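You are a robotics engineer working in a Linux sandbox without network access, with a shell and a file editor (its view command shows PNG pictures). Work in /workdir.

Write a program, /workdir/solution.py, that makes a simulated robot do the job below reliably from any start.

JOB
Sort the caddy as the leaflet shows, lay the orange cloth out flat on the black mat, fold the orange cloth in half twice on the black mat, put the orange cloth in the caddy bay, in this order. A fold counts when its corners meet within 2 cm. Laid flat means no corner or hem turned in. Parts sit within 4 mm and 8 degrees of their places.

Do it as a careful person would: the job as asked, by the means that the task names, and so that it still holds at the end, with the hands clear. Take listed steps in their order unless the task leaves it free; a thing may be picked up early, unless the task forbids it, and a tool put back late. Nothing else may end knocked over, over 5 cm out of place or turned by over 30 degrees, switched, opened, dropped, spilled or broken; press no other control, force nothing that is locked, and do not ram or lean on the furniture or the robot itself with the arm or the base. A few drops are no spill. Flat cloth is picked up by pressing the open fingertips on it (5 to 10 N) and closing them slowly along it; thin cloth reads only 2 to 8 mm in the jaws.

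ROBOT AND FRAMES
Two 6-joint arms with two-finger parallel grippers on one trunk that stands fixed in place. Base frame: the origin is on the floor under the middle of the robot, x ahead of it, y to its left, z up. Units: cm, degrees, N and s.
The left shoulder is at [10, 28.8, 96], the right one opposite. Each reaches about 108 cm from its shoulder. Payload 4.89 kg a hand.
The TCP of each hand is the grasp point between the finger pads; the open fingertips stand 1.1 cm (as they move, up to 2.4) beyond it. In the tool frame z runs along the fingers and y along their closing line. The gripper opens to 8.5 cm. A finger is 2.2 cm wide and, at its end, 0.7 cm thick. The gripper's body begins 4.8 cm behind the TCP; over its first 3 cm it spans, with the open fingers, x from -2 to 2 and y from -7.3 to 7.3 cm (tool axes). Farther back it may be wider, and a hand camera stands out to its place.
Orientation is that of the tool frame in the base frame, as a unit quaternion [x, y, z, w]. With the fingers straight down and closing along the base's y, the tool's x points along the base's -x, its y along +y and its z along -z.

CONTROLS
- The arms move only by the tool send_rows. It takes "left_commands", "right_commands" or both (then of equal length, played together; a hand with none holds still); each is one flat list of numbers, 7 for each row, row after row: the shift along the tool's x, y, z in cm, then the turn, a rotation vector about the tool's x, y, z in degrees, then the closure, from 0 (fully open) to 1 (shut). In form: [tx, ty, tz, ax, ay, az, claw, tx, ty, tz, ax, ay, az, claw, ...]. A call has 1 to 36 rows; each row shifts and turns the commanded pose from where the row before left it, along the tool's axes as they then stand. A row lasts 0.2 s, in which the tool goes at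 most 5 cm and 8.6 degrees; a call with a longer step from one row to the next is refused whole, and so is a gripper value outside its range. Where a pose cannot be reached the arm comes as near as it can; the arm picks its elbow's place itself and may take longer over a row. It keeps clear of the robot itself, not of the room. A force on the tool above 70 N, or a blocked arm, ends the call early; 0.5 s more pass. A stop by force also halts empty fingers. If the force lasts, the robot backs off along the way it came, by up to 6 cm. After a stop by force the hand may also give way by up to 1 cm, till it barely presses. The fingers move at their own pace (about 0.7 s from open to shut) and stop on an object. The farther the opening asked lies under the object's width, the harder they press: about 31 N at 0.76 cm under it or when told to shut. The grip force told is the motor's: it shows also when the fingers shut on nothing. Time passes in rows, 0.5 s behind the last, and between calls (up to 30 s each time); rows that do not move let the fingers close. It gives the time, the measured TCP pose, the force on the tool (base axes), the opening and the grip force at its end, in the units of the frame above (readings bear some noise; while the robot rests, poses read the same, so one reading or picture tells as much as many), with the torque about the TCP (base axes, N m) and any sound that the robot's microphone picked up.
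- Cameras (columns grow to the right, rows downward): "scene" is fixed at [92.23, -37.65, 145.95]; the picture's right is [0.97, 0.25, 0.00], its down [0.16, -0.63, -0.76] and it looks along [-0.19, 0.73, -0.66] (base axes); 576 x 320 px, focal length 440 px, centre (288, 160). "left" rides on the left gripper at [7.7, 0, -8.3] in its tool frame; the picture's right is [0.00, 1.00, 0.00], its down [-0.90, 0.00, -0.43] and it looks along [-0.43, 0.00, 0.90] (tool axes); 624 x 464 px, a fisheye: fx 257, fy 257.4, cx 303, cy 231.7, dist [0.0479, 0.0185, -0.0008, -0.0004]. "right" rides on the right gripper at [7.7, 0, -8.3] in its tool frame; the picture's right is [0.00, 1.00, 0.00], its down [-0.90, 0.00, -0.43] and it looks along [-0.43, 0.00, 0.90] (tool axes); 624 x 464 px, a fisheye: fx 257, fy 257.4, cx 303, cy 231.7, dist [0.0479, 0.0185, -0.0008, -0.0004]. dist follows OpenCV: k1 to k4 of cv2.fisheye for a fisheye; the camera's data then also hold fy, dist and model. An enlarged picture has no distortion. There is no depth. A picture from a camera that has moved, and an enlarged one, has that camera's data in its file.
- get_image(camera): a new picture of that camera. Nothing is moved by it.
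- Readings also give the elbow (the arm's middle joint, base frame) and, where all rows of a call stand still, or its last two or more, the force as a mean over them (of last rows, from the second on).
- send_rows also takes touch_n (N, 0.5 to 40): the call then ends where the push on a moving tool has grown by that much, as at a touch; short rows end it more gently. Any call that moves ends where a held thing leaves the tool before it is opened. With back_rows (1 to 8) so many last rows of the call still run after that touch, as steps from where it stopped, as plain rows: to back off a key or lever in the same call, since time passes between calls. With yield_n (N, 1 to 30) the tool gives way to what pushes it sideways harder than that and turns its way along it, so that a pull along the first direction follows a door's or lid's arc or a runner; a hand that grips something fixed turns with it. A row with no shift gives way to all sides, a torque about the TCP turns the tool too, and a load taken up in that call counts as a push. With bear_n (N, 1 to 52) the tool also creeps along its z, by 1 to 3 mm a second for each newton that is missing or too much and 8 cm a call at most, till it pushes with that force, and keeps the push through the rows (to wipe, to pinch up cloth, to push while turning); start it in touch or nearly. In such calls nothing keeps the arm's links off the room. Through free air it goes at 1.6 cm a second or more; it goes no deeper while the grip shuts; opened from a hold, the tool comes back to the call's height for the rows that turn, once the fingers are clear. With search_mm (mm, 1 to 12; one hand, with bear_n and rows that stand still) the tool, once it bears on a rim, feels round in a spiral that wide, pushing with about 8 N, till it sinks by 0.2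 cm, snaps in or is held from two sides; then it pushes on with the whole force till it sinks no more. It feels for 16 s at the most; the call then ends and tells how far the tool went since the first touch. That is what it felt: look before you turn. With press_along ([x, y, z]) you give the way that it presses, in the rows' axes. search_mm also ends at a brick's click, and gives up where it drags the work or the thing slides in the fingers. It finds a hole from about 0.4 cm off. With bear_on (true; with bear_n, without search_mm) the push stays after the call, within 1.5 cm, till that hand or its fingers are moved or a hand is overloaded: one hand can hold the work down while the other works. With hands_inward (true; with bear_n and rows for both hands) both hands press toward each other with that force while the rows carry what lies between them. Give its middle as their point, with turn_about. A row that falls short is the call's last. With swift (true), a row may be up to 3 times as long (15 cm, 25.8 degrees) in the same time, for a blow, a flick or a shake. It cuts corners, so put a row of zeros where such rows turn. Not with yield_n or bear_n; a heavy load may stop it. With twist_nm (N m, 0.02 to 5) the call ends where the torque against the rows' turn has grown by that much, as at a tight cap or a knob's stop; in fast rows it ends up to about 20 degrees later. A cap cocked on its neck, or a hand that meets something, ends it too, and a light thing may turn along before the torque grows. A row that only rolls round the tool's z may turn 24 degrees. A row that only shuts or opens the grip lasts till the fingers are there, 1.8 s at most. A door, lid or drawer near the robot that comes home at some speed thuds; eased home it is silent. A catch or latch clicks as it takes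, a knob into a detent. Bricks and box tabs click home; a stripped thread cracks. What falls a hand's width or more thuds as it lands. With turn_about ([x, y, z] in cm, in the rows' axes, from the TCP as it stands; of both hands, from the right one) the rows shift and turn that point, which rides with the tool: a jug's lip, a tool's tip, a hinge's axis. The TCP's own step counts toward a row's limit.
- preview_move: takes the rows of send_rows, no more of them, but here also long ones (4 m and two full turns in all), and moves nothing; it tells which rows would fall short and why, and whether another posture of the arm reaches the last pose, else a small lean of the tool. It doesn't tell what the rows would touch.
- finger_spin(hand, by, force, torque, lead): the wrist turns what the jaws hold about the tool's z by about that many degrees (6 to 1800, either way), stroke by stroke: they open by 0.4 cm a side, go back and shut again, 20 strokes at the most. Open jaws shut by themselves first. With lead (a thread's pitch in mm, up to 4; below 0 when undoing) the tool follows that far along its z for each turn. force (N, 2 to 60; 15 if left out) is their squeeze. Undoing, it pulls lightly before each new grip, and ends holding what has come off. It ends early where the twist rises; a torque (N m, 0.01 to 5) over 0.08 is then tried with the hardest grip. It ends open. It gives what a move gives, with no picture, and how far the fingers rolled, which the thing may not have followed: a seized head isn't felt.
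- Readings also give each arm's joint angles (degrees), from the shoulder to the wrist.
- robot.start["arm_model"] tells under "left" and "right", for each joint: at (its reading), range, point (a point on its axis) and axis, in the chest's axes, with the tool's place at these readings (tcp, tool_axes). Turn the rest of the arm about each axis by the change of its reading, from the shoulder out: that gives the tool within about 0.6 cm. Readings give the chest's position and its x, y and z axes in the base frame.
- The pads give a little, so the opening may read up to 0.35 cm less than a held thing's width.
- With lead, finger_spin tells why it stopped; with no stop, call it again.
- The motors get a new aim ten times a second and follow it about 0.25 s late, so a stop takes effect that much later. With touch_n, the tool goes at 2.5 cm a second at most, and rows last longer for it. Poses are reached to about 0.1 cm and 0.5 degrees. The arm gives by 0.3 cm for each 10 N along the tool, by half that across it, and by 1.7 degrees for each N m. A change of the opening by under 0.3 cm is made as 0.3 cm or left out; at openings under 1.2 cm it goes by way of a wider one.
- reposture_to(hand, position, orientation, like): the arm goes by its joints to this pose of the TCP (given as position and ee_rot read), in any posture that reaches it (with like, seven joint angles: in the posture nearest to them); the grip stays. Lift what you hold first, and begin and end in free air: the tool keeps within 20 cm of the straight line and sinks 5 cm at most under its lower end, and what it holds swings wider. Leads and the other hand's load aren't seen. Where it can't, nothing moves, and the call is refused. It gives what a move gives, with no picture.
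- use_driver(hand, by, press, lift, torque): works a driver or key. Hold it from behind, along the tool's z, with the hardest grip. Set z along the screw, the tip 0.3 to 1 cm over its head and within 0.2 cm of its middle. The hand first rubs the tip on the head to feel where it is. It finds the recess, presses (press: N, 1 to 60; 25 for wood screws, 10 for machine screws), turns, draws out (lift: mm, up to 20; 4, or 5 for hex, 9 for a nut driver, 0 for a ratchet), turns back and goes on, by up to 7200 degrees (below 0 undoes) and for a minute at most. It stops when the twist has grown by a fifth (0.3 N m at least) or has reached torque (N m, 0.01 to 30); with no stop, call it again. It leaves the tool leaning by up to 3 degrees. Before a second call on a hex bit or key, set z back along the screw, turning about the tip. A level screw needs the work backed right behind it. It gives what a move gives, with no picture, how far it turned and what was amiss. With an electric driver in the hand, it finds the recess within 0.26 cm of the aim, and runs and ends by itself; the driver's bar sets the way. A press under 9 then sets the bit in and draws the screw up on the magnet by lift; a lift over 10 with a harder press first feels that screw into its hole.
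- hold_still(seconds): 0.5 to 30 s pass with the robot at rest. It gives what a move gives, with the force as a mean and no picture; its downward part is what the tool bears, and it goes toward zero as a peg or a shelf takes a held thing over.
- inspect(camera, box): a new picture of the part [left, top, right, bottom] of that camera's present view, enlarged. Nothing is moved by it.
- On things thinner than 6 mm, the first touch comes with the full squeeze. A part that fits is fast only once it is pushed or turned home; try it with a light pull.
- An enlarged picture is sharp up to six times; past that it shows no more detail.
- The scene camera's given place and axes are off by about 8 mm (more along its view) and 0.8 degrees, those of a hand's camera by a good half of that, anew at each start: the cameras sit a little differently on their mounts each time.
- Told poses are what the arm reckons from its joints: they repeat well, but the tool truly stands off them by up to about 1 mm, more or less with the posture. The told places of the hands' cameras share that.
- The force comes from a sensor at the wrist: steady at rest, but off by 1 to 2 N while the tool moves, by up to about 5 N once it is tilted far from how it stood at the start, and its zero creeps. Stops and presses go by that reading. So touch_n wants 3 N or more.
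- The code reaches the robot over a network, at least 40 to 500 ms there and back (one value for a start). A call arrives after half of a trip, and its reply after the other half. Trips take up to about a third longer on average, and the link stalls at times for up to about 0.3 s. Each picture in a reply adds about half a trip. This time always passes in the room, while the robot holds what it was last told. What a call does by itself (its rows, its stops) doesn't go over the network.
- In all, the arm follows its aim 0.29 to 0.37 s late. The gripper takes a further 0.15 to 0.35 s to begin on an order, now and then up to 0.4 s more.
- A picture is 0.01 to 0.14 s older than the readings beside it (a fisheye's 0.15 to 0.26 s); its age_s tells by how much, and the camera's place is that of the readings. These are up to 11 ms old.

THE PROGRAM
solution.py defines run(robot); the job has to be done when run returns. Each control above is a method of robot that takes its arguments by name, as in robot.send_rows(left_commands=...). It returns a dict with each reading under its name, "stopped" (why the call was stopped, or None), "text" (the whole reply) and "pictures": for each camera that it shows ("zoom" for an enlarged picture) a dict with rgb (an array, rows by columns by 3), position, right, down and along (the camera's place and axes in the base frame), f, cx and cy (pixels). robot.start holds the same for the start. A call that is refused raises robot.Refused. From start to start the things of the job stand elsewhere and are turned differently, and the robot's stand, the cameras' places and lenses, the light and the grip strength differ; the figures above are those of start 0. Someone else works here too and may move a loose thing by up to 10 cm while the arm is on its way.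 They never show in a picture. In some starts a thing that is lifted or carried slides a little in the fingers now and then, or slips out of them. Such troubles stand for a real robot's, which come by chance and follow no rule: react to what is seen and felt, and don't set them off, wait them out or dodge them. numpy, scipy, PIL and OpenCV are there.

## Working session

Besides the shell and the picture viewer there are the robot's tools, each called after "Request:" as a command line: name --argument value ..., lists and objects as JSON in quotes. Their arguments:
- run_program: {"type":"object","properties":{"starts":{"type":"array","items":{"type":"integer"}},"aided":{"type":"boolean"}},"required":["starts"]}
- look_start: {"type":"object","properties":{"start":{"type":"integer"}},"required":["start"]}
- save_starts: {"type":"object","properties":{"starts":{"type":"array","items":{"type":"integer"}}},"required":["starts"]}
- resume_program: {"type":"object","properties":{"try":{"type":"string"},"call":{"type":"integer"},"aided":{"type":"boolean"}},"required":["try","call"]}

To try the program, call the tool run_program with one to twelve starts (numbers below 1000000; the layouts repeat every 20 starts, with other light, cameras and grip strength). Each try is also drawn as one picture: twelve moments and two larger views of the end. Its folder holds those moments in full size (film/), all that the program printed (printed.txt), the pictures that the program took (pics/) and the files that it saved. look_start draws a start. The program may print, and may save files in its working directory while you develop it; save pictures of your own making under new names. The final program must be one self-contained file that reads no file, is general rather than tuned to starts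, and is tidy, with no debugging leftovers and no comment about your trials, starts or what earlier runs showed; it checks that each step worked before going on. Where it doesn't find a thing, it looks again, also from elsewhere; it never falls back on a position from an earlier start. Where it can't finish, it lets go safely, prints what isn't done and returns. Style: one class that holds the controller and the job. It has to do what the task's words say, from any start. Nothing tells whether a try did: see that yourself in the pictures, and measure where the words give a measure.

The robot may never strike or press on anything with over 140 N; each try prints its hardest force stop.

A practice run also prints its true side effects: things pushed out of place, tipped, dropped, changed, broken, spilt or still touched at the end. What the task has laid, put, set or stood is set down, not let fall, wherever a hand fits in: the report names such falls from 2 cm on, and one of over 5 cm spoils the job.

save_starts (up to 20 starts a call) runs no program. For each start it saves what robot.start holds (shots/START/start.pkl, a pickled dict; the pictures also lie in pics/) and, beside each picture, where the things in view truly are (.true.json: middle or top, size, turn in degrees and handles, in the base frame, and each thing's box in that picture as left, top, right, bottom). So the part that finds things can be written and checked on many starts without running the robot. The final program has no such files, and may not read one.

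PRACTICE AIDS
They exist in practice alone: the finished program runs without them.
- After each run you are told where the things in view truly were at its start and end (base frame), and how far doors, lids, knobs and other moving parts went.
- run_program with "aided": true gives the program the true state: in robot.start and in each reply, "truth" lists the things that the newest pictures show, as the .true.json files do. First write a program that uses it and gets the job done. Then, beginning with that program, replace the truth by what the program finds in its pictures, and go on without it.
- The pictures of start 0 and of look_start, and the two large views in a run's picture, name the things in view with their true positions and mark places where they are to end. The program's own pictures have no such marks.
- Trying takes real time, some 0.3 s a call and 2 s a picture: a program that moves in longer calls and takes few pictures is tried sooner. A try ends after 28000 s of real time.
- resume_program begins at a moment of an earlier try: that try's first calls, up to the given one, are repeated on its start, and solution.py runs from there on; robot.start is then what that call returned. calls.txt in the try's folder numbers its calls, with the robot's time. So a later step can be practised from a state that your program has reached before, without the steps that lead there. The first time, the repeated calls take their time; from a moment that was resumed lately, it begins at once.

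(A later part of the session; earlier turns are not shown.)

Request:
run_program --starts '[74,75,76,77,78,79,80,81,82,83]'

```text
start 74: the program ran to its end; ended at 692 s after 357 calls; force stops 0; side effects: none; picture: runs/072_start74/film.png
truly, at the start (base frame, cm): blue guitar polish bottle middle [83.8, 27.0, 79.1], turned -45.0 degrees; yellow fretboard oil bottle middle [88.5, 22.3, 78.6], turned -45.0 degrees; green string cleaner bottle middle [77.4, 25.2, 78.1], turned -45.0 degrees; white nut lubricant bottle middle [86.8, 15.9, 77.6], turned -45.0 degrees; red wax pot middle [75.7, 18.9, 76.5], turned -45.0 degrees; purple coarse fret eraser middle [80.4, 14.2, 76.7], turned -45.0 degrees; pink fine fret eraser middle [82.1, 20.6, 76.7], turned -45.0 degrees; orange cloth middle [96.6, 35.7, 75.6], its own corners [[96.6, 45.8, 74.1], [87.1, 35.0, 74.1], [99.2, 26.5, 74.1], [108.1, 36.4, 74.2]], 32% lying open; black mat top [66.5, 44.6, 74.2], turned -45.0 degrees; caddy bay top [82.1, 20.6, 74.7], turned -45.0 degrees
truly, at the end (base frame, cm): blue guitar polish bottle middle [95.5, 16.3, 79.1], turned -45.0 degrees; yellow fretboard oil bottle middle [100.0, 12.0, 78.6], turned -45.0 degrees; green string cleaner bottle middle [91.8, 12.5, 78.1], turned -45.0 degrees; white nut lubricant bottle middle [96.7, 8.7, 77.6], turned -45.0 degrees; red wax pot middle [87.0, 7.8, 76.5], turned -45.0 degrees; purple coarse fret eraser middle [93.6, 5.6, 76.7], turned -45.0 degrees; pink fine fret eraser middle [90.6, 2.5, 76.7], turned -45.0 degrees; orange cloth middle [83.1, 20.7, 75.2], its own corners [[83.5, 11.1, 75.1], [83.7, 11.7, 75.7], [83.2, 11.7, 74.8], [83.2, 11.5, 74.9]], 28% lying open; black mat top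 [66.5, 44.6, 74.2], turned -45.0 degrees; caddy bay top [82.1, 20.6, 74.7], turned -45.0 degrees; care kit caddy middle [86.3, 16.3, 75.3], turned -45.0 degrees
The caddy is sorted, and the folded cloth lies in its bay.

start 75: the program ran to its end; ended at 714 s after 353 calls; force stops 0; side effects: none; picture: runs/072_start75/film.png
truly, at the start (base frame, cm): blue guitar polish bottle middle [83.8, 27.0, 79.1], turned -45.0 degrees; yellow fretboard oil bottle middle [88.5, 22.3, 78.6], turned -45.0 degrees; green string cleaner bottle middle [77.4, 25.3, 78.1], turned -45.0 degrees; white nut lubricant bottle middle [86.8, 15.9, 77.6], turned -45.0 degrees; red wax pot middle [75.7, 18.9, 76.5], turned -45.0 degrees; purple coarse fret eraser middle [80.4, 14.2, 76.7], turned -45.0 degrees; pink fine fret eraser middle [82.1, 20.6, 76.7], turned -45.0 degrees; orange cloth middle [96.6, 35.7, 75.6], its own corners [[96.6, 45.8, 74.1], [87.1, 35.0, 74.1], [99.2, 26.5, 74.1], [108.1, 36.4, 74.2]], 32% lying open; black mat top [66.5, 44.6, 74.2], turned -45.0 degrees; caddy bay top [82.1, 20.6, 74.7], turned -45.0 degrees
truly, at the end (base frame, cm): blue guitar polish bottle middle [95.7, 16.3, 79.1], turned -45.0 degrees; yellow fretboard oil bottle middle [100.0, 12.0, 78.6], turned -46.0 degrees; green string cleaner bottle middle [91.8, 12.4, 78.1], turned -45.0 degrees; white nut lubricant bottle middle [96.7, 8.7, 77.6], turned -45.0 degrees; red wax pot middle [87.0, 7.7, 76.5], turned -45.0 degrees; purple coarse fret eraser middle [93.7, 5.7, 76.7], turned -45.0 degrees; pink fine fret eraser middle [90.5, 2.4, 76.7], turned -45.0 degrees; orange cloth middle [83.2, 20.9, 75.1], its own corners [[83.5, 11.3, 75.1], [83.7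, 11.8, 75.8], [83.2, 11.8, 74.8], [83.3, 11.7, 75.0]], 28% lying open; black mat top [66.5, 44.6, 74.2], turned -45.0 degrees; caddy bay top [82.1, 20.6, 74.7], turned -45.0 degrees; care kit caddy middle [86.3, 16.4, 75.3], turned -45.0 degrees
The caddy is sorted, and the folded cloth lies in its bay.

start 76: the program ran to its end; ended at 675 s after 358 calls; force stops 0; side effects: none; picture: runs/072_start76/film.png
truly, at the start (base frame, cm): blue guitar polish bottle middle [83.8, 27.0, 79.1], turned -45.0 degrees; yellow fretboard oil bottle middle [88.5, 22.3, 78.6], turned -45.0 degrees; green string cleaner bottle middle [77.4, 25.3, 78.1], turned -45.0 degrees; white nut lubricant bottle middle [86.8, 15.9, 77.6], turned -45.0 degrees; red wax pot middle [75.7, 18.9, 76.5], turned -45.0 degrees; purple coarse fret eraser middle [80.4, 14.2, 76.7], turned -45.0 degrees; pink fine fret eraser middle [82.1, 20.6, 76.7], turned -45.0 degrees; orange cloth middle [96.6, 35.7, 75.6], its own corners [[96.6, 45.8, 74.1], [87.1, 35.0, 74.1], [99.2, 26.5, 74.1], [108.1, 36.4, 74.2]], 32% lying open; black mat top [66.5, 44.6, 74.2], turned -45.0 degrees; caddy bay top [82.1, 20.6, 74.7], turned -45.0 degrees
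truly, at the end (base frame, cm): blue guitar polish bottle middle [95.6, 16.4, 79.1], turned -42.0 degrees; yellow fretboard oil bottle middle [100.0, 12.0, 78.6], turned -45.0 degrees; green string cleaner bottle middle [91.8, 12.6, 78.1], turned -45.0 degrees; white nut lubricant bottle middle [96.7, 8.7, 77.6], turned -45.0 degrees; red wax pot middle [87.0, 7.7, 76.5], turned -45.0 degrees; purple coarse fret eraser middle [93.6, 5.6, 76.7], turned -45.0 degrees; pink fine fret eraser middle [90.6, 2.5, 76.7], turned -45.0 degrees; orange cloth middle [83.1, 20.8, 75.2], its own corners [[82.9, 11.1, 75.0], [83.3, 11.7, 75.7], [82.5, 11.7, 74.8], [82.5, 11.6, 74.9]], 27% lying open; black mat top [66.5, 44.6, 74.2], turned -45.0 degrees; caddy bay top [82.1, 20.6, 74.7], turned -45.0 degrees; care kit caddy middle [86.3, 16.4, 75.3], turned -45.0 degrees
The caddy is sorted, and the folded cloth lies in its bay.

start 77: the program ran to its end; ended at 902 s after 414 calls; force stops 0; side effects: none; picture: runs/072_start77/film.png
truly, at the start (base frame, cm): blue guitar polish bottle middle [83.8, 27.0, 79.1], turned -45.0 degrees; yellow fretboard oil bottle middle [88.5, 22.3, 78.6], turned -45.0 degrees; green string cleaner bottle middle [77.4, 25.2, 78.1], turned -45.0 degrees; white nut lubricant bottle middle [86.8, 15.9, 77.6], turned -45.0 degrees; red wax pot middle [75.7, 18.9, 76.5], turned -45.0 degrees; purple coarse fret eraser middle [80.4, 14.2, 76.7], turned -45.0 degrees; pink fine fret eraser middle [82.1, 20.6, 76.7], turned -45.0 degrees; orange cloth middle [96.6, 35.7, 75.6], its own corners [[96.6, 45.8, 74.1], [87.1, 35.0, 74.1], [99.2, 26.5, 74.1], [108.1, 36.4, 74.2]], 32% lying open; black mat top [66.5, 44.6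, 74.2], turned -45.0 degrees; caddy bay top [82.1, 20.6, 74.7], turned -45.0 degrees
truly, at the end (base frame, cm): blue guitar polish bottle middle [95.7, 16.3, 79.1], turned -47.0 degrees; yellow fretboard oil bottle middle [100.0, 12.0, 78.6], turned -46.0 degrees; green string cleaner bottle middle [91.7, 12.5, 78.1], turned -40.0 degrees; white nut lubricant bottle middle [96.8, 8.7, 77.6], turned -45.0 degrees; red wax pot middle [87.0, 7.7, 76.5], turned -45.0 degrees; purple coarse fret eraser middle [93.6, 5.6, 76.7], turned -45.0 degrees; pink fine fret eraser middle [90.5, 2.5, 76.7], turned -45.0 degrees; orange cloth middle [83.1, 20.8, 75.1], its own corners [[82.9, 11.1, 75.1], [83.4, 11.6, 75.8], [82.4, 11.6, 74.8], [82.6, 11.5, 74.9]], 27% lying open; black mat top [66.5, 44.6, 74.2], turned -45.0 degrees; caddy bay top [82.1, 20.6, 74.7], turned -45.0 degrees; care kit caddy middle [86.3, 16.3, 75.3], turned -45.0 degrees
The caddy is sorted, and the folded cloth lies in its bay.

start 78: the program ran to its end; ended at 746 s after 372 calls; force stops 0; side effects: none; picture: runs/072_start78/film.png
truly, at the start (base frame, cm): blue guitar polish bottle middle [83.8, 27.0, 79.1], turned -45.0 degrees; yellow fretboard oil bottle middle [88.5, 22.3, 78.6], turned -45.0 degrees; green string cleaner bottle middle [77.4, 25.2, 78.1], turned -45.0 degrees; white nut lubricant bottle middle [86.8, 15.9, 77.6], turned -45.0 degrees; red wax pot middle [75.7, 18.9, 76.5], turned -45.0 degrees; purple coarse fret eraser middle [80.4, 14.2, 76.7], turned -45.0 degrees; pink fine fret eraser middle [82.1, 20.6, 76.7], turned -45.0 degrees; orange cloth middle [96.6, 35.7, 75.6], its own corners [[96.6, 45.8, 74.1], [87.1, 35.0, 74.1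], [99.2, 26.5, 74.1], [108.1, 36.4, 74.2]], 32% lying open; black mat top [66.5, 44.6, 74.2], turned -45.0 degrees; caddy bay top [82.1, 20.6, 74.7], turned -45.0 degrees
truly, at the end (base frame, cm): blue guitar polish bottle middle [95.6, 16.4, 79.1], turned -45.0 degrees; yellow fretboard oil bottle middle [100.0, 12.0, 78.6], turned -46.0 degrees; green string cleaner bottle middle [91.8, 12.5, 78.1], turned -45.0 degrees; white nut lubricant bottle middle [96.8, 8.8, 77.6], turned -45.0 degrees; red wax pot middle [86.9, 7.7, 76.5], turned -45.0 degrees; purple coarse fret eraser middle [93.8, 5.6, 76.7], turned -45.0 degrees; pink fine fret eraser middle [90.5, 2.5, 76.7], turned -45.0 degrees; orange cloth middle [83.1, 20.8, 75.1], its own corners [[83.2, 11.2, 75.1], [83.4, 11.8, 75.8], [83.0, 11.8, 74.8], [83.1, 11.5, 74.9]], 27% lying open; black mat top [66.5, 44.6, 74.2], turned -45.0 degrees; caddy bay top [82.1, 20.6, 74.7], turned -45.0 degrees; care kit caddy middle [86.3, 16.3, 75.3], turned -45.0 degrees
The caddy is sorted, and the folded cloth lies in its bay.

start 79: the program ran to its end; ended at 1368 s after 660 calls; force stops 0; side effects: none; picture: runs/072_start79/film.png
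truly, at the start (base frame, cm): blue guitar polish bottle middle [83.8, 27.0, 79.1], turned -45.0 degrees; yellow fretboard oil bottle middle [88.5, 22.3, 78.6], turned -45.0 degrees; green string cleaner bottle middle [77.4, 25.2, 78.1], turned -45.0 degrees; white nut lubricant bottle middle [86.8, 15.9, 77.6], turned -45.0 degrees; red wax pot middle [75.7, 18.9, 76.5], turned -45.0 degrees; purple coarse fret eraser middle [80.4, 14.2, 76.7], turned -45.0 degrees; pink fine fret eraser middle [82.1, 20.6, 76.7], turned -45.0 degrees; orange cloth middle [96.6, 35.7, 75.6], its own corners [[96.6, 45.8, 74.1], [87.1, 35.0, 74.1], [99.2, 26.5, 74.1], [108.1, 36.4, 74.2]], 32% lying open; black mat top [66.5, 44.6, 74.2], turned -45.0 degrees; caddy bay top [82.1, 20.6, 74.7], turned -45.0 degrees; care kit caddy middle [86.3, 16.3, 75.3], turned -45.0 degrees
truly, at the end (base frame, cm): blue guitar polish bottle middle [95.6, 16.4, 79.1], turned -45.0 degrees; yellow fretboard oil bottle middle [100.0, 12.1, 78.6], turned -44.0 degrees; green string cleaner bottle middle [91.7, 12.5, 78.1], turned -45.0 degrees; white nut lubricant bottle middle [96.7, 8.7, 77.6], turned -45.0 degrees; red wax pot middle [87.0, 7.8, 76.5], turned -45.0 degrees; purple coarse fret eraser middle [93.7, 5.5, 76.7], turned -45.0 degrees; pink fine fret eraser middle [90.6, 2.6, 76.7], turned -45.0 degrees; orange cloth middle [69.4, 50.2, 74.3], its own corners [[49.2, 47.8, 74.3], [70.2, 33.5, 74.3], [89.0, 51.7, 74.1], [67.7, 68.9, 74.3]], 98% lying open; black mat top [66.5, 44.6, 74.2], turned -45.0 degrees; caddy bay top [82.1, 20.6, 74.7], turned -45.0 degrees; leaflet middle [103.4, 59.6, 87.3], turned -43.0 degrees
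Stopped: the cloth would not lie flat. Not done: lay the cloth flat, fold the cloth twice, put the cloth in the bay.

start 80: the program ran to its end; ended at 812 s after 365 calls; force stops 0; side effects: none; picture: runs/072_start80/film.png
truly, at the start (base frame, cm): blue guitar polish bottle middle [83.8, 27.0, 79.1], turned -45.0 degrees; yellow fretboard oil bottle middle [88.5, 22.3, 78.6], turned -45.0 degrees; green string cleaner bottle middle [77.4, 25.2, 78.1], turned -45.0 degrees; white nut lubricant bottle middle [86.8, 15.9, 77.6], turned -45.0 degrees; red wax pot middle [75.7, 18.9, 76.5], turned -45.0 degrees; purple coarse fret eraser middle [80.4, 14.2, 76.7], turned -45.0 degrees; pink fine fret eraser middle [82.1, 20.6, 76.7], turned -45.0 degrees; orange cloth middle [96.6, 35.7, 75.6], its own corners [[96.6, 45.8, 74.1], [87.1, 35.0, 74.1], [99.2, 26.5, 74.1], [108.1, 36.4, 74.2]], 32% lying open; black mat top [66.5, 44.6, 74.2], turned -45.0 degrees; caddy bay top [82.1, 20.6, 74.7], turned -45.0 degrees; care kit caddy middle [86.3, 16.3, 75.3], turned -45.0 degrees
truly, at the end (base frame, cm): blue guitar polish bottle middle [95.5, 16.3, 79.1], turned -45.0 degrees; yellow fretboard oil bottle middle [100.0, 12.0, 78.6], turned -45.0 degrees; green string cleaner bottle middle [91.8, 12.5, 78.1], turned -46.0 degrees; white nut lubricant bottle middle [96.8, 8.6, 77.6], turned -45.0 degrees; red wax pot middle [87.0, 7.8, 76.5], turned -45.0 degrees; purple coarse fret eraser middle [93.7, 5.6, 76.7], turned -45.0 degrees; pink fine fret eraser middle [90.6, 2.4, 76.7], turned -45.0 degrees; orange cloth middle [83.0, 20.6, 75.1], its own corners [[83.2, 10.9, 75.1], [83.4, 11.5, 75.8], [82.6, 11.5, 74.8], [82.8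, 11.4, 74.9]], 27% lying open; black mat top [66.5, 44.6, 74.2], turned -45.0 degrees; caddy bay top [82.1, 20.6, 74.7], turned -45.0 degrees; care kit caddy middle [86.3, 16.3, 75.3], turned -45.0 degrees
The caddy is sorted, and the folded cloth lies in its bay.

start 81: the program ran to its end; ended at 702 s after 366 calls; force stops 0; side effects: none; picture: runs/072_start81/film.png
truly, at the start (base frame, cm): blue guitar polish bottle middle [83.8, 27.0, 79.1], turned -45.0 degrees; yellow fretboard oil bottle middle [88.5, 22.3, 78.6], turned -45.0 degrees; green string cleaner bottle middle [77.4, 25.2, 78.1], turned -45.0 degrees; white nut lubricant bottle middle [86.8, 15.9, 77.6], turned -45.0 degrees; red wax pot middle [75.7, 18.9, 76.5], turned -45.0 degrees; purple coarse fret eraser middle [80.4, 14.2, 76.7], turned -45.0 degrees; pink fine fret eraser middle [82.1, 20.6, 76.7], turned -45.0 degrees; orange cloth middle [96.6, 35.7, 75.6], its own corners [[96.6, 45.8, 74.1], [87.1, 35.0, 74.1], [99.2, 26.5, 74.1], [108.1, 36.4, 74.2]], 32% lying open; black mat top [66.5, 44.6, 74.2], turned -45.0 degrees; caddy bay top [82.1, 20.6, 74.7], turned -45.0 degrees
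truly, at the end (base frame, cm): blue guitar polish bottle middle [95.6, 16.3, 79.1], turned -45.0 degrees; yellow fretboard oil bottle middle [100.0, 12.0, 78.6], turned -44.0 degrees; green string cleaner bottle middle [91.8, 12.5, 78.1], turned -45.0 degrees; white nut lubricant bottle middle [96.8, 8.6, 77.6], turned -45.0 degrees; red wax pot middle [87.0, 7.8, 76.5], turned -45.0 degrees; purple coarse fret eraser middle [93.7, 5.6, 76.7], turned -45.0 degrees; pink fine fret eraser middle [90.5, 2.5, 76.7], turned -45.0 degrees; orange cloth middle [83.1, 20.8, 75.1], its own corners [[83.4, 11.1, 75.1], [83.7, 11.7, 75.7], [83.0, 11.6, 74.8], [83.2, 11.6, 74.9]], 27% lying open; black mat top [66.5, 44.6, 74.2], turned -45.0 degrees; caddy bay top [82.1, 20.6, 74.7], turned -45.0 degrees; care kit caddy middle [86.3, 16.3, 75.3], turned -45.0 degrees
The caddy is sorted, and the folded cloth lies in its bay.

start 82: the program ran to its end; ended at 671 s after 365 calls; force stops 0; side effects: none; picture: runs/072_start82/film.png
truly, at the start (base frame, cm): blue guitar polish bottle middle [83.8, 27.0, 79.1], turned -45.0 degrees; yellow fretboard oil bottle middle [88.5, 22.3, 78.6], turned -45.0 degrees; green string cleaner bottle middle [77.4, 25.2, 78.1], turned -45.0 degrees; white nut lubricant bottle middle [86.8, 15.9, 77.6], turned -45.0 degrees; red wax pot middle [75.7, 18.9, 76.5], turned -45.0 degrees; purple coarse fret eraser middle [80.4, 14.2, 76.7], turned -45.0 degrees; pink fine fret eraser middle [82.1, 20.6, 76.7], turned -45.0 degrees; orange cloth middle [96.6, 35.7, 75.6], its own corners [[96.6, 45.8, 74.1], [87.1, 35.0, 74.1], [99.2, 26.5, 74.1], [108.1, 36.4, 74.2]], 32% lying open; black mat top [66.5, 44.6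, 74.2], turned -45.0 degrees; caddy bay top [82.1, 20.6, 74.7], turned -45.0 degrees
truly, at the end (base frame, cm): blue guitar polish bottle middle [95.7, 16.5, 79.1], turned -44.0 degrees; yellow fretboard oil bottle middle [100.0, 11.9, 78.6], turned -45.0 degrees; green string cleaner bottle middle [91.7, 12.5, 78.1], turned -45.0 degrees; white nut lubricant bottle middle [96.7, 8.7, 77.6], turned -45.0 degrees; red wax pot middle [87.0, 7.6, 76.5], turned -45.0 degrees; purple coarse fret eraser middle [93.6, 5.6, 76.7], turned -45.0 degrees; pink fine fret eraser middle [90.6, 2.5, 76.7], turned -45.0 degrees; orange cloth middle [83.2, 20.9, 75.2], its own corners [[82.0, 11.4, 75.1], [82.4, 12.0, 75.6], [81.4, 11.8, 74.8], [81.9, 11.7, 74.9]], 27% lying open; black mat top [66.5, 44.6, 74.2], turned -45.0 degrees; caddy bay top [82.1, 20.6, 74.7], turned -45.0 degrees; care kit caddy middle [86.3, 16.3, 75.3], turned -45.0 degrees
The caddy is sorted, and the folded cloth lies in its bay.

start 83: the program ran to its end; ended at 810 s after 400 calls; force stops 0; side effects: none; picture: runs/072_start83/film.png
truly, at the start (base frame, cm): blue guitar polish bottle middle [83.8, 27.0, 79.1], turned -45.0 degrees; yellow fretboard oil bottle middle [88.5, 22.3, 78.6], turned -45.0 degrees; green string cleaner bottle middle [77.4, 25.2, 78.1], turned -45.0 degrees; white nut lubricant bottle middle [86.8, 15.9, 77.6], turned -45.0 degrees; red wax pot middle [75.7, 18.9, 76.5], turned -45.0 degrees; purple coarse fret eraser middle [80.4, 14.2, 76.7], turned -45.0 degrees; pink fine fret eraser middle [82.1, 20.6, 76.7], turned -45.0 degrees; orange cloth middle [96.6, 35.7, 75.6], its own corners [[96.6, 45.8, 74.1], [87.1, 35.0, 74.1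], [99.2, 26.5, 74.1], [108.1, 36.4, 74.2]], 32% lying open; black mat top [66.5, 44.6, 74.2], turned -45.0 degrees; caddy bay top [82.1, 20.6, 74.7], turned -45.0 degrees; blue t-shirt middle [32.9, 81.8, 77.1], its own corners (two of the hem, then the upper outer ends) [[25.4, 80.7, 74.4], [29.5, 80.1, 74.4], [39.2, 78.3, 74.3], [22.3, 84.5, 74.3]], the middle of its top edge [43.8, 88.8, 75.6], 18% lying open
truly, at the end (base frame, cm): blue guitar polish bottle middle [95.6, 16.3, 79.1], turned -42.0 degrees; yellow fretboard oil bottle middle [100.0, 11.9, 78.6], turned -45.0 degrees; green string cleaner bottle middle [91.7, 12.5, 78.1], turned -41.0 degrees; white nut lubricant bottle middle [96.8, 8.6, 77.6], turned -45.0 degrees; red wax pot middle [87.0, 7.6, 76.5], turned -45.0 degrees; purple coarse fret eraser middle [93.7, 5.5, 76.7], turned -44.0 degrees; pink fine fret eraser middle [90.5, 2.5, 76.7], turned -45.0 degrees; orange cloth middle [83.1, 20.7, 75.1], its own corners [[83.2, 11.1, 75.1], [83.5, 11.6, 75.7], [83.0, 11.6, 74.8], [83.1, 11.5, 75.0]], 27% lying open; black mat top [66.5, 44.6, 74.2], turned -45.0 degrees; caddy bay top [82.1, 20.6, 74.7], turned -45.0 degrees; care kit caddy middle [86.3, 16.3, 75.3], turned -45.0 degrees
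The caddy is sorted, and the folded cloth lies in its bay.
```

View /workdir/runs/072_start79/film.png

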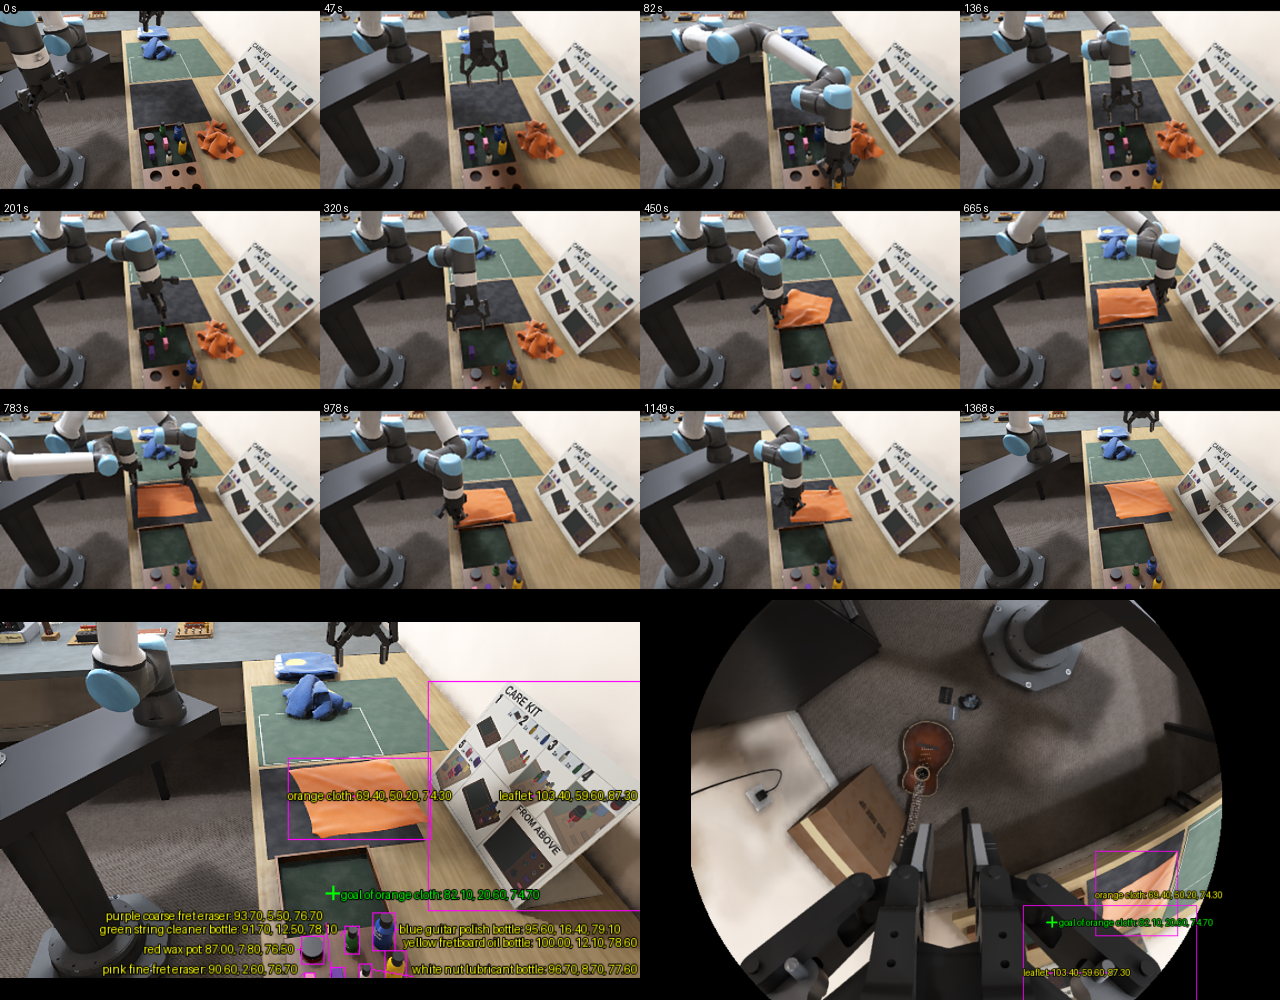

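```bash
cd /workdir && ls runs/072_start79/pics | grep png | tr '\n' ' ' | head -c 3000; echo; cat /tmp/mp.py; ls src; wc -l src/*
```

```text
000_left.png 000_right.png 000_scene.png 002_scene.png 006_zoom.png 010_zoom.png 014_zoom.png 017_zoom.png 021_zoom.png 025_zoom.png 029_zoom.png 032_zoom.png 036_zoom.png 040_zoom.png 044_zoom.png 047_zoom.png 069_zoom.png 072_zoom.png 076_zoom.png 079_zoom.png 100_zoom.png 104_zoom.png 107_zoom.png 111_zoom.png 114_zoom.png 137_zoom.png 140_zoom.png 144_zoom.png 147_zoom.png 168_zoom.png 171_zoom.png 174_zoom.png 178_zoom.png 196_zoom.png 200_zoom.png 203_zoom.png 206_zoom.png 225_zoom.png 228_zoom.png 231_zoom.png 235_zoom.png 256_zoom.png 259_zoom.png 262_zoom.png 265_zoom.png 268_zoom.png 271_zoom.png 275_zoom.png 278_zoom.png 281_zoom.png 290_zoom.png 298_zoom.png 307_zoom.png 316_zoom.png 325_zoom.png 333_zoom.png 342_zoom.png 351_zoom.png 359_zoom.png 368_zoom.png 376_zoom.png 410_zoom.png 418_zoom.png 427_zoom.png 435_zoom.png 444_zoom.png 469_zoom.png 478_zoom.png 486_zoom.png 494_zoom.png 503_zoom.png 528_zoom.png 536_zoom.png 545_zoom.png 553_zoom.png 561_zoom.png 586_zoom.png 595_zoom.png 603_zoom.png 611_zoom.png 620_zoom.png 645_zoom.png 653_zoom.png 661_zoom.png 670_zoom.png 678_zoom.png 681_zoom.png 689_zoom.png 696_zoom.png 699_zoom.png 707_zoom.png 710_zoom.png 718_zoom.png 
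import sys,glob,cv2,numpy as np,os
d=sys.argv[1]; lo,n,cols,W=map(int,sys.argv[2:6])
fs=sorted(glob.glob(d+'/pics/*_zoom.png'),key=lambda f:int(os.path.basename(f).split('_')[0]))
fs=[f for f in fs if int(os.path.basename(f).split('_')[0])>=lo][:n]
ims=[]
for f in fs:
    im=cv2.resize(cv2.imread(f),(W,W),interpolation=cv2.INTER_AREA); cv2.putText(im,os.path.basename(f)[:3],(3,16),0,0.6,(0,255,255),2); ims.append(im)
ims+=[np.zeros((W,W,3),np.uint8)]*(-len(ims)%cols)
cv2.imwrite('/workdir/v/m.png',np.vstack([np.hstack(ims[i:i+cols]) for i in range(0,len(ims),cols)]))
print([os.path.basename(f)[:3] for f in fs])
00_head.py
10_geom.py
20_clothsee.py
30_ctrl.py
40_survey.py
50_sort.py
60_cloth.py
dbg.py
   63 src/00_head.py
  237 src/10_geom.py
  153 src/20_clothsee.py
  200 src/30_ctrl.py
   50 src/40_survey.py
  309 src/50_sort.py
  411 src/60_cloth.py
   54 src/dbg.py
 1477 total
```

```bash
cd /workdir && python3 /tmp/mp.py runs/072_start79 298 42 7 225 && cat src/60_cloth.py
```

```text
['298', '307', '316', '325', '333', '342', '351', '359', '368', '376', '410', '418', '427', '435', '444', '469', '478', '486', '494', '503', '528', '536', '545', '553', '561', '586', '595', '603', '611', '620', '645', '653', '661', '670', '678', '681', '689', '696', '699', '707', '710', '718']

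    # ------------------------------------------------------------ handling cloth

    def see_cloth(self):
        """The cloth as it looks from straight above."""
        def on_caddy(places):
            return self.off_caddy(places) < 1

        guesses = [self.cloth_place, level(self.bay) + 18 * Y, 0 * Z, -25 * X, level(self.bay), 50 * X + 10 * Y]
        for point in (guess for guess in guesses if guess is not None):
            for _ in range(3):
                view = self.look_down(point, 42, 25, pitch=-8)
                cloth = read_cloth(view, self.foot_at(point)[2] * Z + point + 0.15 * Z, on_caddy)
                if cloth is None:
                    break
                self.cloth_place = level(cloth.middle)
                if np.abs(level(cloth.edge) - point).max() < 22:
                    truth(self, ['cloth'])
                    log('     cloth area', cloth.area / CLOTH_SIDE ** 2, cloth.middle, 'corners', *['%s:%.1f' % (c.place[:2].round(1).tolist(), c.flaw) for c in cloth.corners], 't', self.state['time_s'], 'wall', int(_tm.time()) % 10000)
                    return cloth
                point = self.cloth_place
        raise RuntimeError('the orange cloth was not found')

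    def reach_over(self, hand, tip, yaw, opening=0.0):
        """The most upright pose, swung along yaw, that has the fingertips at tip."""
        for pitch in range(0, 41, 4) if hand == 'right' else (0, 10, -10, 20, -20):
            axes = attitude(yaw, pitch)
            position = tcp_over(tip, axes, opening)
            if self.joints(hand, position, axes) is not None:
                return position, axes
        raise RuntimeError('the cloth is out of reach')

    def set_on(self, spots, opening):
        """Sets the fingertips on the spots {hand: (place, yaw)}, feeling their way down from above the caddy."""
        for hand, (place, yaw) in sorted(spots.items()):
            tip = level(place) + max(self.foot_at(place)[2] + 1.8, CADDY_TOP + 0.8) * Z
            self.travel(*self.reach_over(hand, tip, yaw, opening), opening, hand, height=10)
        for hand in spots:
            self.touch_down(4.5, hand)

    def pinch(self, spots, width=5.0):
        """Pinches the cloth up at the spots; True if each hand then holds some."""
        for force in (7, 9):
            self.set_on(spots, width)
            self.grip(*[width] * 4, hands=spots, bear_n=force)
            self.grip(*np.arange(width - 0.7, 1.5, -0.7), 0, 0, hands=spots, bear_n=force)
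            self.grip(0, hands=spots)
            self.shift(0.8 * Z, spots, step=0.4)
            self.grip(0, hands=spots)
            log('  pinch', *[(h, self.pose(h)[0].round(1).tolist(), self.opening(h)) for h in spots])
            spots = {hand: spot for hand, spot in spots.items() if self.opening(hand) < 0.12}
            if not spots:
                return True
        return False

    def carry(self, ways, step=2.0):
        """Takes the shut fingertips through the ways {hand: [(tip, yaw)]}."""
        return self.move_hands({hand: [self.reach_over(hand, *stop) for stop in way] for hand, way in ways.items()},
                               step=step)

    def let_go(self, hands, opening):
        self.grip(opening, hands=hands)
        self.shift(5 * Z, hands, step=1.5)
        if 'right' in hands:
            self.park()

    def slide(self, spot, yaw, way, opening=0.0, force=4):
        """Presses on a spot of the cloth and slides it through the way [(place, turn)]."""
        half_turn = way[-1][1] / 2
        self.set_on({'left': (spot, (yaw + half_turn) % 180 - half_turn)}, opening)
        self.grip(*[opening] * 3, bear_n=force)
        position, axes = self.pose()
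        self.move(*((position + level(place - spot), spin(turn) @ axes) for place, turn in way),
                  step=1.3, turn=5, bear_n=force)
        self.shift(5 * Z, step=1.5)

    # ------------------------------------------------------------ laying the cloth out

    def drag(self, corner, places):
        """Draws the cloth by a corner through the places; what trails behind is pulled smooth.

        A corner that lies against the caddy is pressed farther in, where the fingers have room.
        """
        ways = trail(corner, places)
        turns = np.cumsum(wrap(np.diff([heading(way) for way in (corner.inward, *ways)])))
        spot = max((press_spot(corner) + deeper * corner.inward for deeper in (0, 0.8, 1.6)),
                   key=lambda spot: min(self.off_caddy(spot), 1.8))
        self.slide(spot, heading(corner.inward), list(zip(places + spot - press_spot(corner), turns)))
        self.cloth_place = places[-1] + (CLOTH_SIDE / np.sqrt(2) - PRESS_INSET) * ways[-1]

    def fetch(self, cloth):
        """Draws the cloth toward the mat by its foremost far corner, only a little way if that is crumpled."""
        corner = max(cloth.corners, key=lambda corner: corner.place[1] - corner.place[0] / 2)
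        log('flank' if corner.flaw > 2.4 else 'sweep', corner.place)
        way = SWEEP[SWEEP[:, 0] < corner.place[0] - 3]
        self.drag(corner, way if corner.flaw < 2.4 and len(way) else [press_spot(corner) - 10 * X])

    def smooth(self, cloth, pulls):
        """Pulls the corner that promises most; pulls counts those made toward each station."""
        def merit(corner, station):
            stroke = room_toward(corner, STATIONS[station]) - press_spot(corner)
            outward = -stroke @ corner.inward
            facing = -corner.inward @ unit(STATIONS[station] - STATIONS.mean(0))
            if facing < 0.5 or outward < max(2, 0.3 * span(stroke)):
                return -np.inf
            return min(outward, 12) - 2.5 * corner.flaw - 4 * pulls[station]

        options = [option for option in itertools.product(cloth.corners, range(4)) if merit(*option) > -np.inf]
        if not options:
            return False
        corner, station = max(options, key=lambda option: merit(*option))
        log('pull', station, corner.place, merit(corner, station))
        self.drag(corner, [room_toward(corner, STATIONS[station])])
        pulls[station] += 1
        return True

    def uncurl(self, curl):
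        """Brushes a corner's curled tip outward, then arches its crease a little, so that the tip stays down."""
        log('brush', curl.place, curl.inward)
        self.set_on({'left': (curl.place + 4 * curl.inward, heading(curl.inward) % 180)}, 0)
        position, axes = self.pose()
        self.move(*((position - out * curl.inward + up * Z, axes) for out, up in ((0, 0.4), (4.6, 0.4), (5, 0))),
                  step=0.6)
        self.shift(5 * Z, step=1.5)
        corner = max(self.see_cloth().corners, key=lambda corner: corner.inward @ curl.inward)
        if corner.flaw < 1.1 and corner.inward @ curl.inward > 0.8:
            log('arch', corner.place)
            crease = level(corner.place + 3.9 * corner.inward)
            self.set_on({'left': (crease, (heading(corner.inward) + 90) % 180)}, 4.5)
            for openings in ([4.5], np.linspace(4.5, 1.9, 6), np.linspace(1.9, 4.5, 6)):
                self.grip(*openings, *[openings[-1]] * 3, bear_n=6)
            self.shift(5 * Z, step=1.5)

    def hang_out(self, near, far):
        """Hangs the cloth by a side hem, so that what is turned in falls out, and lays it down again.

        The pinched corners are then pressed flat.
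        """
        along, side = unit(far.place - near.place), -np.sign(near.inward[0])
        inset = 1.7 * side * np.cross(Z, along)
        log('hang', near.place, far.place, side)
        spots = {'right': (level(near.place + inset + 1.2 * along), heading(along)),
                 'left': (level(far.place + inset - 1.2 * along), heading(along))}
        if self.pinch(spots):
            half = span(spots['left'][0] - spots['right'][0]) / 2 * Y
            self.cloth_place = SQUARE.mean(0)
            for stops in (((5, 15), (-6, 29), (-20, 29)), ((-16, 25), (-2, 20), (6, 10), (10, 4), (11.5, 0.6))):
                self.carry({hand: [(self.cloth_place + end + side * x * X + z * Z, 90) for x, z in stops]
                            for hand, end in (('right', -half), ('left', half))}, step=1.7)
            for hand in HANDS:
                self.touch_down(2, hand)
            self.grip(0, 0, *np.linspace(1.5, 5, 6), 5, 5, hands=HANDS, bear_n=5)
            self.shift(3.5 * Z, HANDS, step=1.5)
            self.grip(0, hands=HANDS)
            self.shift(0.7 * side * X - 2.5 * Z, HANDS, step=1)
            self.grip(*[0] * 10, hands=HANDS, bear_n=5)
            log('pressed', self.pose('left')[0], self.pose('right')[0], self.state['left_contact_force'], self.state['right_contact_force'])
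        self.let_go(HANDS, self.asked['left'])

    def shake_out(self, cloth):
        """Lifts the cloth by its best corner till it hangs free, and lays it trailing on the mat."""
        corner = min(cloth.corners, key=lambda corner: corner.flaw)
        tip, yaw = level(corner.place + 2.5 * corner.inward), heading(corner.inward) % 180
        log('shake out')
        if self.pinch({'left': (tip, yaw)}):
            self.carry({'left': [(tip + 15 * Z, yaw), (tip / 2 + 39 * Z, yaw), (14 * X + 12 * Y + 39 * Z, 135)]})
            self.carry({'left': [(np.array(stop), 135) for stop in ((12, 11, 34), (0, 0, 20), (-14, -12, 1))]})
            self.cloth_place = 0 * Z
        self.let_go(['left'], 5)

    def centre(self, square):
        """Draws the flat cloth toward its place by the corner that can lead the way."""
        strokes = SQUARE - [press_spot(corner) for corner in square]
        index = np.argmax([span(stroke) - stroke @ corner.inward for corner, stroke in zip(square, strokes)])
        log('centre', index)
        self.drag(square[index], SQUARE[[index]])

    def stretch(self, square):
        """Takes the shear out of the flat cloth by drawing the ends of its shorter diagonal apart."""
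        corners = {'right': square[1], 'left': square[3]}
        each = np.clip(1.1 * shear(square), 0.6, 1.4)
        log('stretch', square[1].place, each)
        self.set_on({hand: (press_spot(corner), 90) for hand, corner in corners.items()}, 0)
        self.grip(0, 0, 0, hands=HANDS, bear_n=4)
        self.move_hands({hand: [(self.pose(hand)[0] - each * corner.inward, self.pose(hand)[1])]
                         for hand, corner in corners.items()}, step=0.2, bear_n=4)
        log('  forces', self.state['left_contact_force'], self.state['right_contact_force'])
        self.let_go(HANDS, 0)

    def lay_flat(self, cloth):
        """Works on the cloth till it lies flat and square on the mat; returns it and its corners."""
        pulls, curls, best, stalled, stretches = np.zeros(4), 0, 0, 0, 0
        for _ in range(VAR.get('tries', 40)):
            square = find_square(cloth)
            stalled = 0 if square or cloth.area > 1.03 * best else stalled + 1
            best = max(best, cloth.area)
            curl = find_curl(cloth) if curls < 2 else None
            hem = find_side_hem(cloth) if stalled > 2 else None
            if square and is_centred(cloth, square):
                if shear(square) < 0.25 + 0.4 * stretches:
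                    return cloth, square
                self.stretch(square)
                stretches += 1
            elif square:
                self.centre(square)
            elif curl and self.off_caddy(curl.place) > 2.5:
                self.uncurl(curl)
                curls, stalled = curls + 1, 0
            elif hem and (hem[0].place[1] > -12 or not -18 < hem[0].place[0] < 15.5):
                log('bring', hem[0].place)
                self.drag(hem[0], SQUARE[[int(hem[0].inward[0] < 0)]])
            elif hem:
                self.hang_out(*hem)
                pulls, curls, best = 0 * pulls, 0, 0
            elif self.off_caddy(cloth.middle) < 0 or stalled > 6:
                self.shake_out(cloth)
                pulls, curls, best = 0 * pulls, 0, 0
            elif cloth.middle[0] > MAT_SIZE[0] / 2 or not self.smooth(cloth, pulls):
                self.fetch(cloth)
            cloth = self.see_cloth()
        raise RuntimeError('the cloth would not lie flat')

    # ------------------------------------------------------------ folding

    def fold_once(self, cloth, square):
        """Lifts the cloth along its middle, so that its halves hang together, and lays it over."""
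        log('  shear', shear(square))
        spots = {}
        for hand, (a, b) in (('right', square[:2]), ('left', square[2:])):
            middle, inward = (a.place + b.place) / 2, np.cross(Z, unit(b.place - a.place))
            nearest = cloth.edge[span(cloth.edge - middle).argmin()]
            spots[hand] = (level(middle + ((nearest - middle) @ inward + 1.2) * inward), heading(inward) % 180)
        if self.pinch(spots):
            across = np.cross(unit(spots['left'][0] - spots['right'][0]), Z)
            for stops in (((0, 15), (-7, 17), (-15, 14.5)), ((-11, 11.5), (1, 10.2), (5.5, 6.5), (9, 3), (11, 0.6))):
                self.carry({hand: [(place + side * across + height * Z, yaw) for side, height in stops]
                            for hand, (place, yaw) in spots.items()}, step=1.7)
                log('  fold 1', self.opening('right'), self.opening('left'))
        self.let_go(HANDS, 3)

    def edge_pose(self, tip, pitch, opening=0.0, yaw=0.0):
        """The pose that points away from the robot, pitched down, with the lower fingertip at tip."""
        axes = attitude(yaw, 0, 90 - pitch)
        return tip + axes[:, 1] * opening / 2 - axes[:, 2] * finger_length(opening), axes, opening

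    def overhang(self, box, by):
        """Turns the folded cloth square and slides it till its back end overhangs the table.

        Returns the cloth as it then lies, or None if that did not work. An end that droops looks short.
        """
        inset = min(box.length / 2 + 1, 11)
        spot = box.middle + (inset - box.length / 2) * box.along
        goal = np.array([np.clip(spot[0], -6, 6), self.table_edge - by + inset, 0])
        turn = wrap(90 - heading(box.along))
        self.slide(spot, -turn, [(spot, turn / 2), (spot, turn), (goal, turn)], 7, force=5)
        self.cloth_place = goal + (box.length / 2 - inset) * Y
        cloth = self.see_cloth()
        moved = fit_box(cloth)
        out = self.table_edge - (moved.middle + (moved.length / 2 - box.length) * moved.along)[1]
        log('overhang', out, *moved)
        return cloth if abs(out - by) < 1 and -2 < moved.length - box.length < 1.5 and moved.along[1] > 0.98 else None

    def take_overhang(self, x, pitch):
        """Scoops up the end that overhangs the table, bends it up by pitch and grips all its layers.

        Returns where the fingertips then are, or None if they are empty.
        """
        edge = np.array([x, self.table_edge, 0])
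        self.travel(*self.edge_pose(edge - 4 * Y + 16 * Z, 90, 5))
        self.move(self.edge_pose(edge - 7 * Y + 9 * Z, 18, 5),
                  *(self.edge_pose(edge - out * Y - 3.8 * Z, 18, 5) for out in (5.25, 0.25)))
        lip, tip = edge - 0.55 * Y + 0.3 * Z, edge - 0.4 * Y + 1.1 * Z
        self.move(self.edge_pose(lip, 18, 5), step=1)
        position, axes, _ = self.edge_pose(tip, pitch)
        self.move(self.edge_pose(lip, pitch, 4), self.edge_pose(lip, pitch, 3), (position, axes, 2.4))
        self.grip(0)
        log('  edge grip', self.opening(), self.state['left_contact_force'])
        if self.opening() > 0.12:
            return tip
        self.release_edge(tip, pitch, 3)
        return None

    def release_edge(self, tip, pitch, opening, yaw=0.0):
        """Opens the fingers and draws them back off the cloth's end."""
        position, axes, _ = self.edge_pose(tip, pitch, opening, yaw)
        if pitch > 90:
            position = self.pose()[0] + 0.3 * Z
        self.move((position, axes, opening))
        self.grip(opening)
        log('  released', self.state['left_contact_force'])
        self.back_off()

    def fold_again(self, strip):
        """Folds the near end of the strip over onto its far end."""
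        box = fit_box(strip)
        length = (box_corner(strip, box, -1, 1) - box_corner(strip, box, -1, -1)) @ box.along
        log('strip', *box, length)
        strip = self.overhang(box, 2.2)
        if strip is None:
            return
        box = fit_box(strip)
        near = level(box_corner(strip, box, -1, 1)) - length * box.along
        tip = self.take_overhang(near[0] + 5.5, 18)
        if tip is None:
            return
        stroke = (length - 2 * (tip - near) @ box.along + 0.7) * box.along
        arc = ((0.08, 4.1, 35), (0.25, 8.1, 60), (0.5, 9.6, 85), (0.75, 7.1, 110), (0.92, 3.9, 125), (1, 1.7, 135))
        self.move(*(self.edge_pose(level(tip) + share * stroke + height * Z, pitch) for share, height, pitch in arc),
                  step=1.5)
        log('  fold 2', self.opening())
        self.release_edge(tip + stroke, 135, 2)
        self.cloth_place, self.open_end = box.middle + length / 4 * box.along, box.along

    def stow(self, packet):
        """Lifts the folded cloth by its open end, so that no layer can shift, and lays it into the bay."""
        self.view_caddy()
        box = fit_box(packet)
        length = box.length
        packet = self.overhang(box._replace(along=-np.sign(box.along @ self.open_end) * box.along), 3.0)
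        self.open_end = -Y
        if packet is None:
            return
        box = fit_box(packet)
        aside = 2.5
        tip = self.take_overhang(box.middle[0] + aside, 38)
        if tip is None:
            return
        hanging = (box.middle - tip) @ box.along + box.length / 2
        yaw = wrap(self.bay_yaw, 90)
        along = spin(yaw) @ Y
        far = level(self.bay) + BAY_FLOOR * Z + spin(yaw) @ [aside, length / 2 + 0.9, 0]
        height = hanging + CADDY_TOP + 2
        lift = ((0, 3.8, 38), (3.5, 9.8, 55), (9.5, height - 0.7, 80), (12, height, 90))
        self.move(*(self.edge_pose(level(tip) + ahead * Y + up * Z, pitch) for ahead, up, pitch in lift), step=1.5)
        self.move(self.edge_pose(level(far) + height * Z, 90, yaw=yaw), step=1.5)
        log('  over bay', self.opening(), hanging)
        arc = ((90, 0.8, 90), (75, 0.1, 85), (55, 0, 72), (35, 0, 60), (20, 0, 50), (9, 0, 42))
        for slope, slack, pitch in arc:
            tip = far + (hanging + slack) * (np.sin(np.radians(slope)) * Z - np.cos(np.radians(slope)) * along)
            self.move(self.edge_pose(tip, pitch, yaw=yaw), step=1.2)
        log('  in bay', self.state['left_contact_force'])
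        self.release_edge(tip, pitch, 3, yaw)
        self.cloth_place = level(self.bay)

    # ------------------------------------------------------------ the job

    def sort_caddy(self):
        """Sorts the parts in turn, and goes back to any that is then not seen in its hole."""
        loose = list(PARTS)
        for _ in range(3):
            for part in tuple(loose):
                if self.sort_part(part, [other for other in loose if other != part]):
                    loose.remove(part)
                truth(self)
            loose = [part for part in PARTS if not self.is_seated(part)]
            log('LOOSE', [part.name for part in loose])
            if not loose:
                self.steps_done = 1
                return
        raise RuntimeError('the %s could not be put into its hole' % loose[0].name)

    def fold_and_stow(self):
        """Takes the cloth from the state that it is seen in to the next, till it lies in the bay."""
        folds = VAR.get('folds', 0)
        for _ in range(16):
            cloth = self.see_cloth()
            in_bay = self.off_bay(cloth.middle) < 0
            log('state', folds, *fit_box(cloth))
            if folds and cloth.edge[:, 1].min() < self.table_edge + 0.5:
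                log('draw back')
                self.slide(level(cloth.middle), 0, [(level(cloth.middle) + 6 * Y, 0)], 7, force=5)
            elif folds == 2 and is_folded(cloth, CLOTH_SIDE / 2, 1.5 if in_bay else 1):
                self.steps_done = 3
                if self.off_bay(cloth.edge).max() < 0:
                    return
                if in_bay:
                    self.slide(level(cloth.middle), 90, [(level(self.bay), 0)], 7, force=5)
                else:
                    self.stow(cloth)
            elif folds and is_folded(cloth, CLOTH_SIDE):
                self.fold_again(cloth)
                folds = 2
            else:
                self.steps_done = 1
                cloth, square = self.lay_flat(cloth)
                self.steps_done = 2
                self.fold_once(cloth, square)
                folds = 1
        raise RuntimeError('the cloth could not be folded and stowed')

    def withdraw(self):
        """Sets down whatever the hands still hold and lifts them clear."""
        for hand in HANDS:
            self.set_down(hand)
        for hand in HANDS:
            self.grip(min(self.opening(hand) + 2, FULL_OPENING), hands=[hand])
            if self.pose(hand)[0][2] < 20:
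                self.back_off(hand)

    def run(self):
        try:
            self.survey()
            self.sort_caddy()
            self.fold_and_stow()
        except (RuntimeError, self.robot.Refused) as trouble:
            log(_tb.format_exc()[-400:])
            print('Stopped: %s. Not done: %s.' % (trouble, ', '.join(STEPS[self.steps_done:])))
            self.withdraw()
        else:
            log('DONE')
            print('The caddy is sorted, and the folded cloth lies in its bay.')
```

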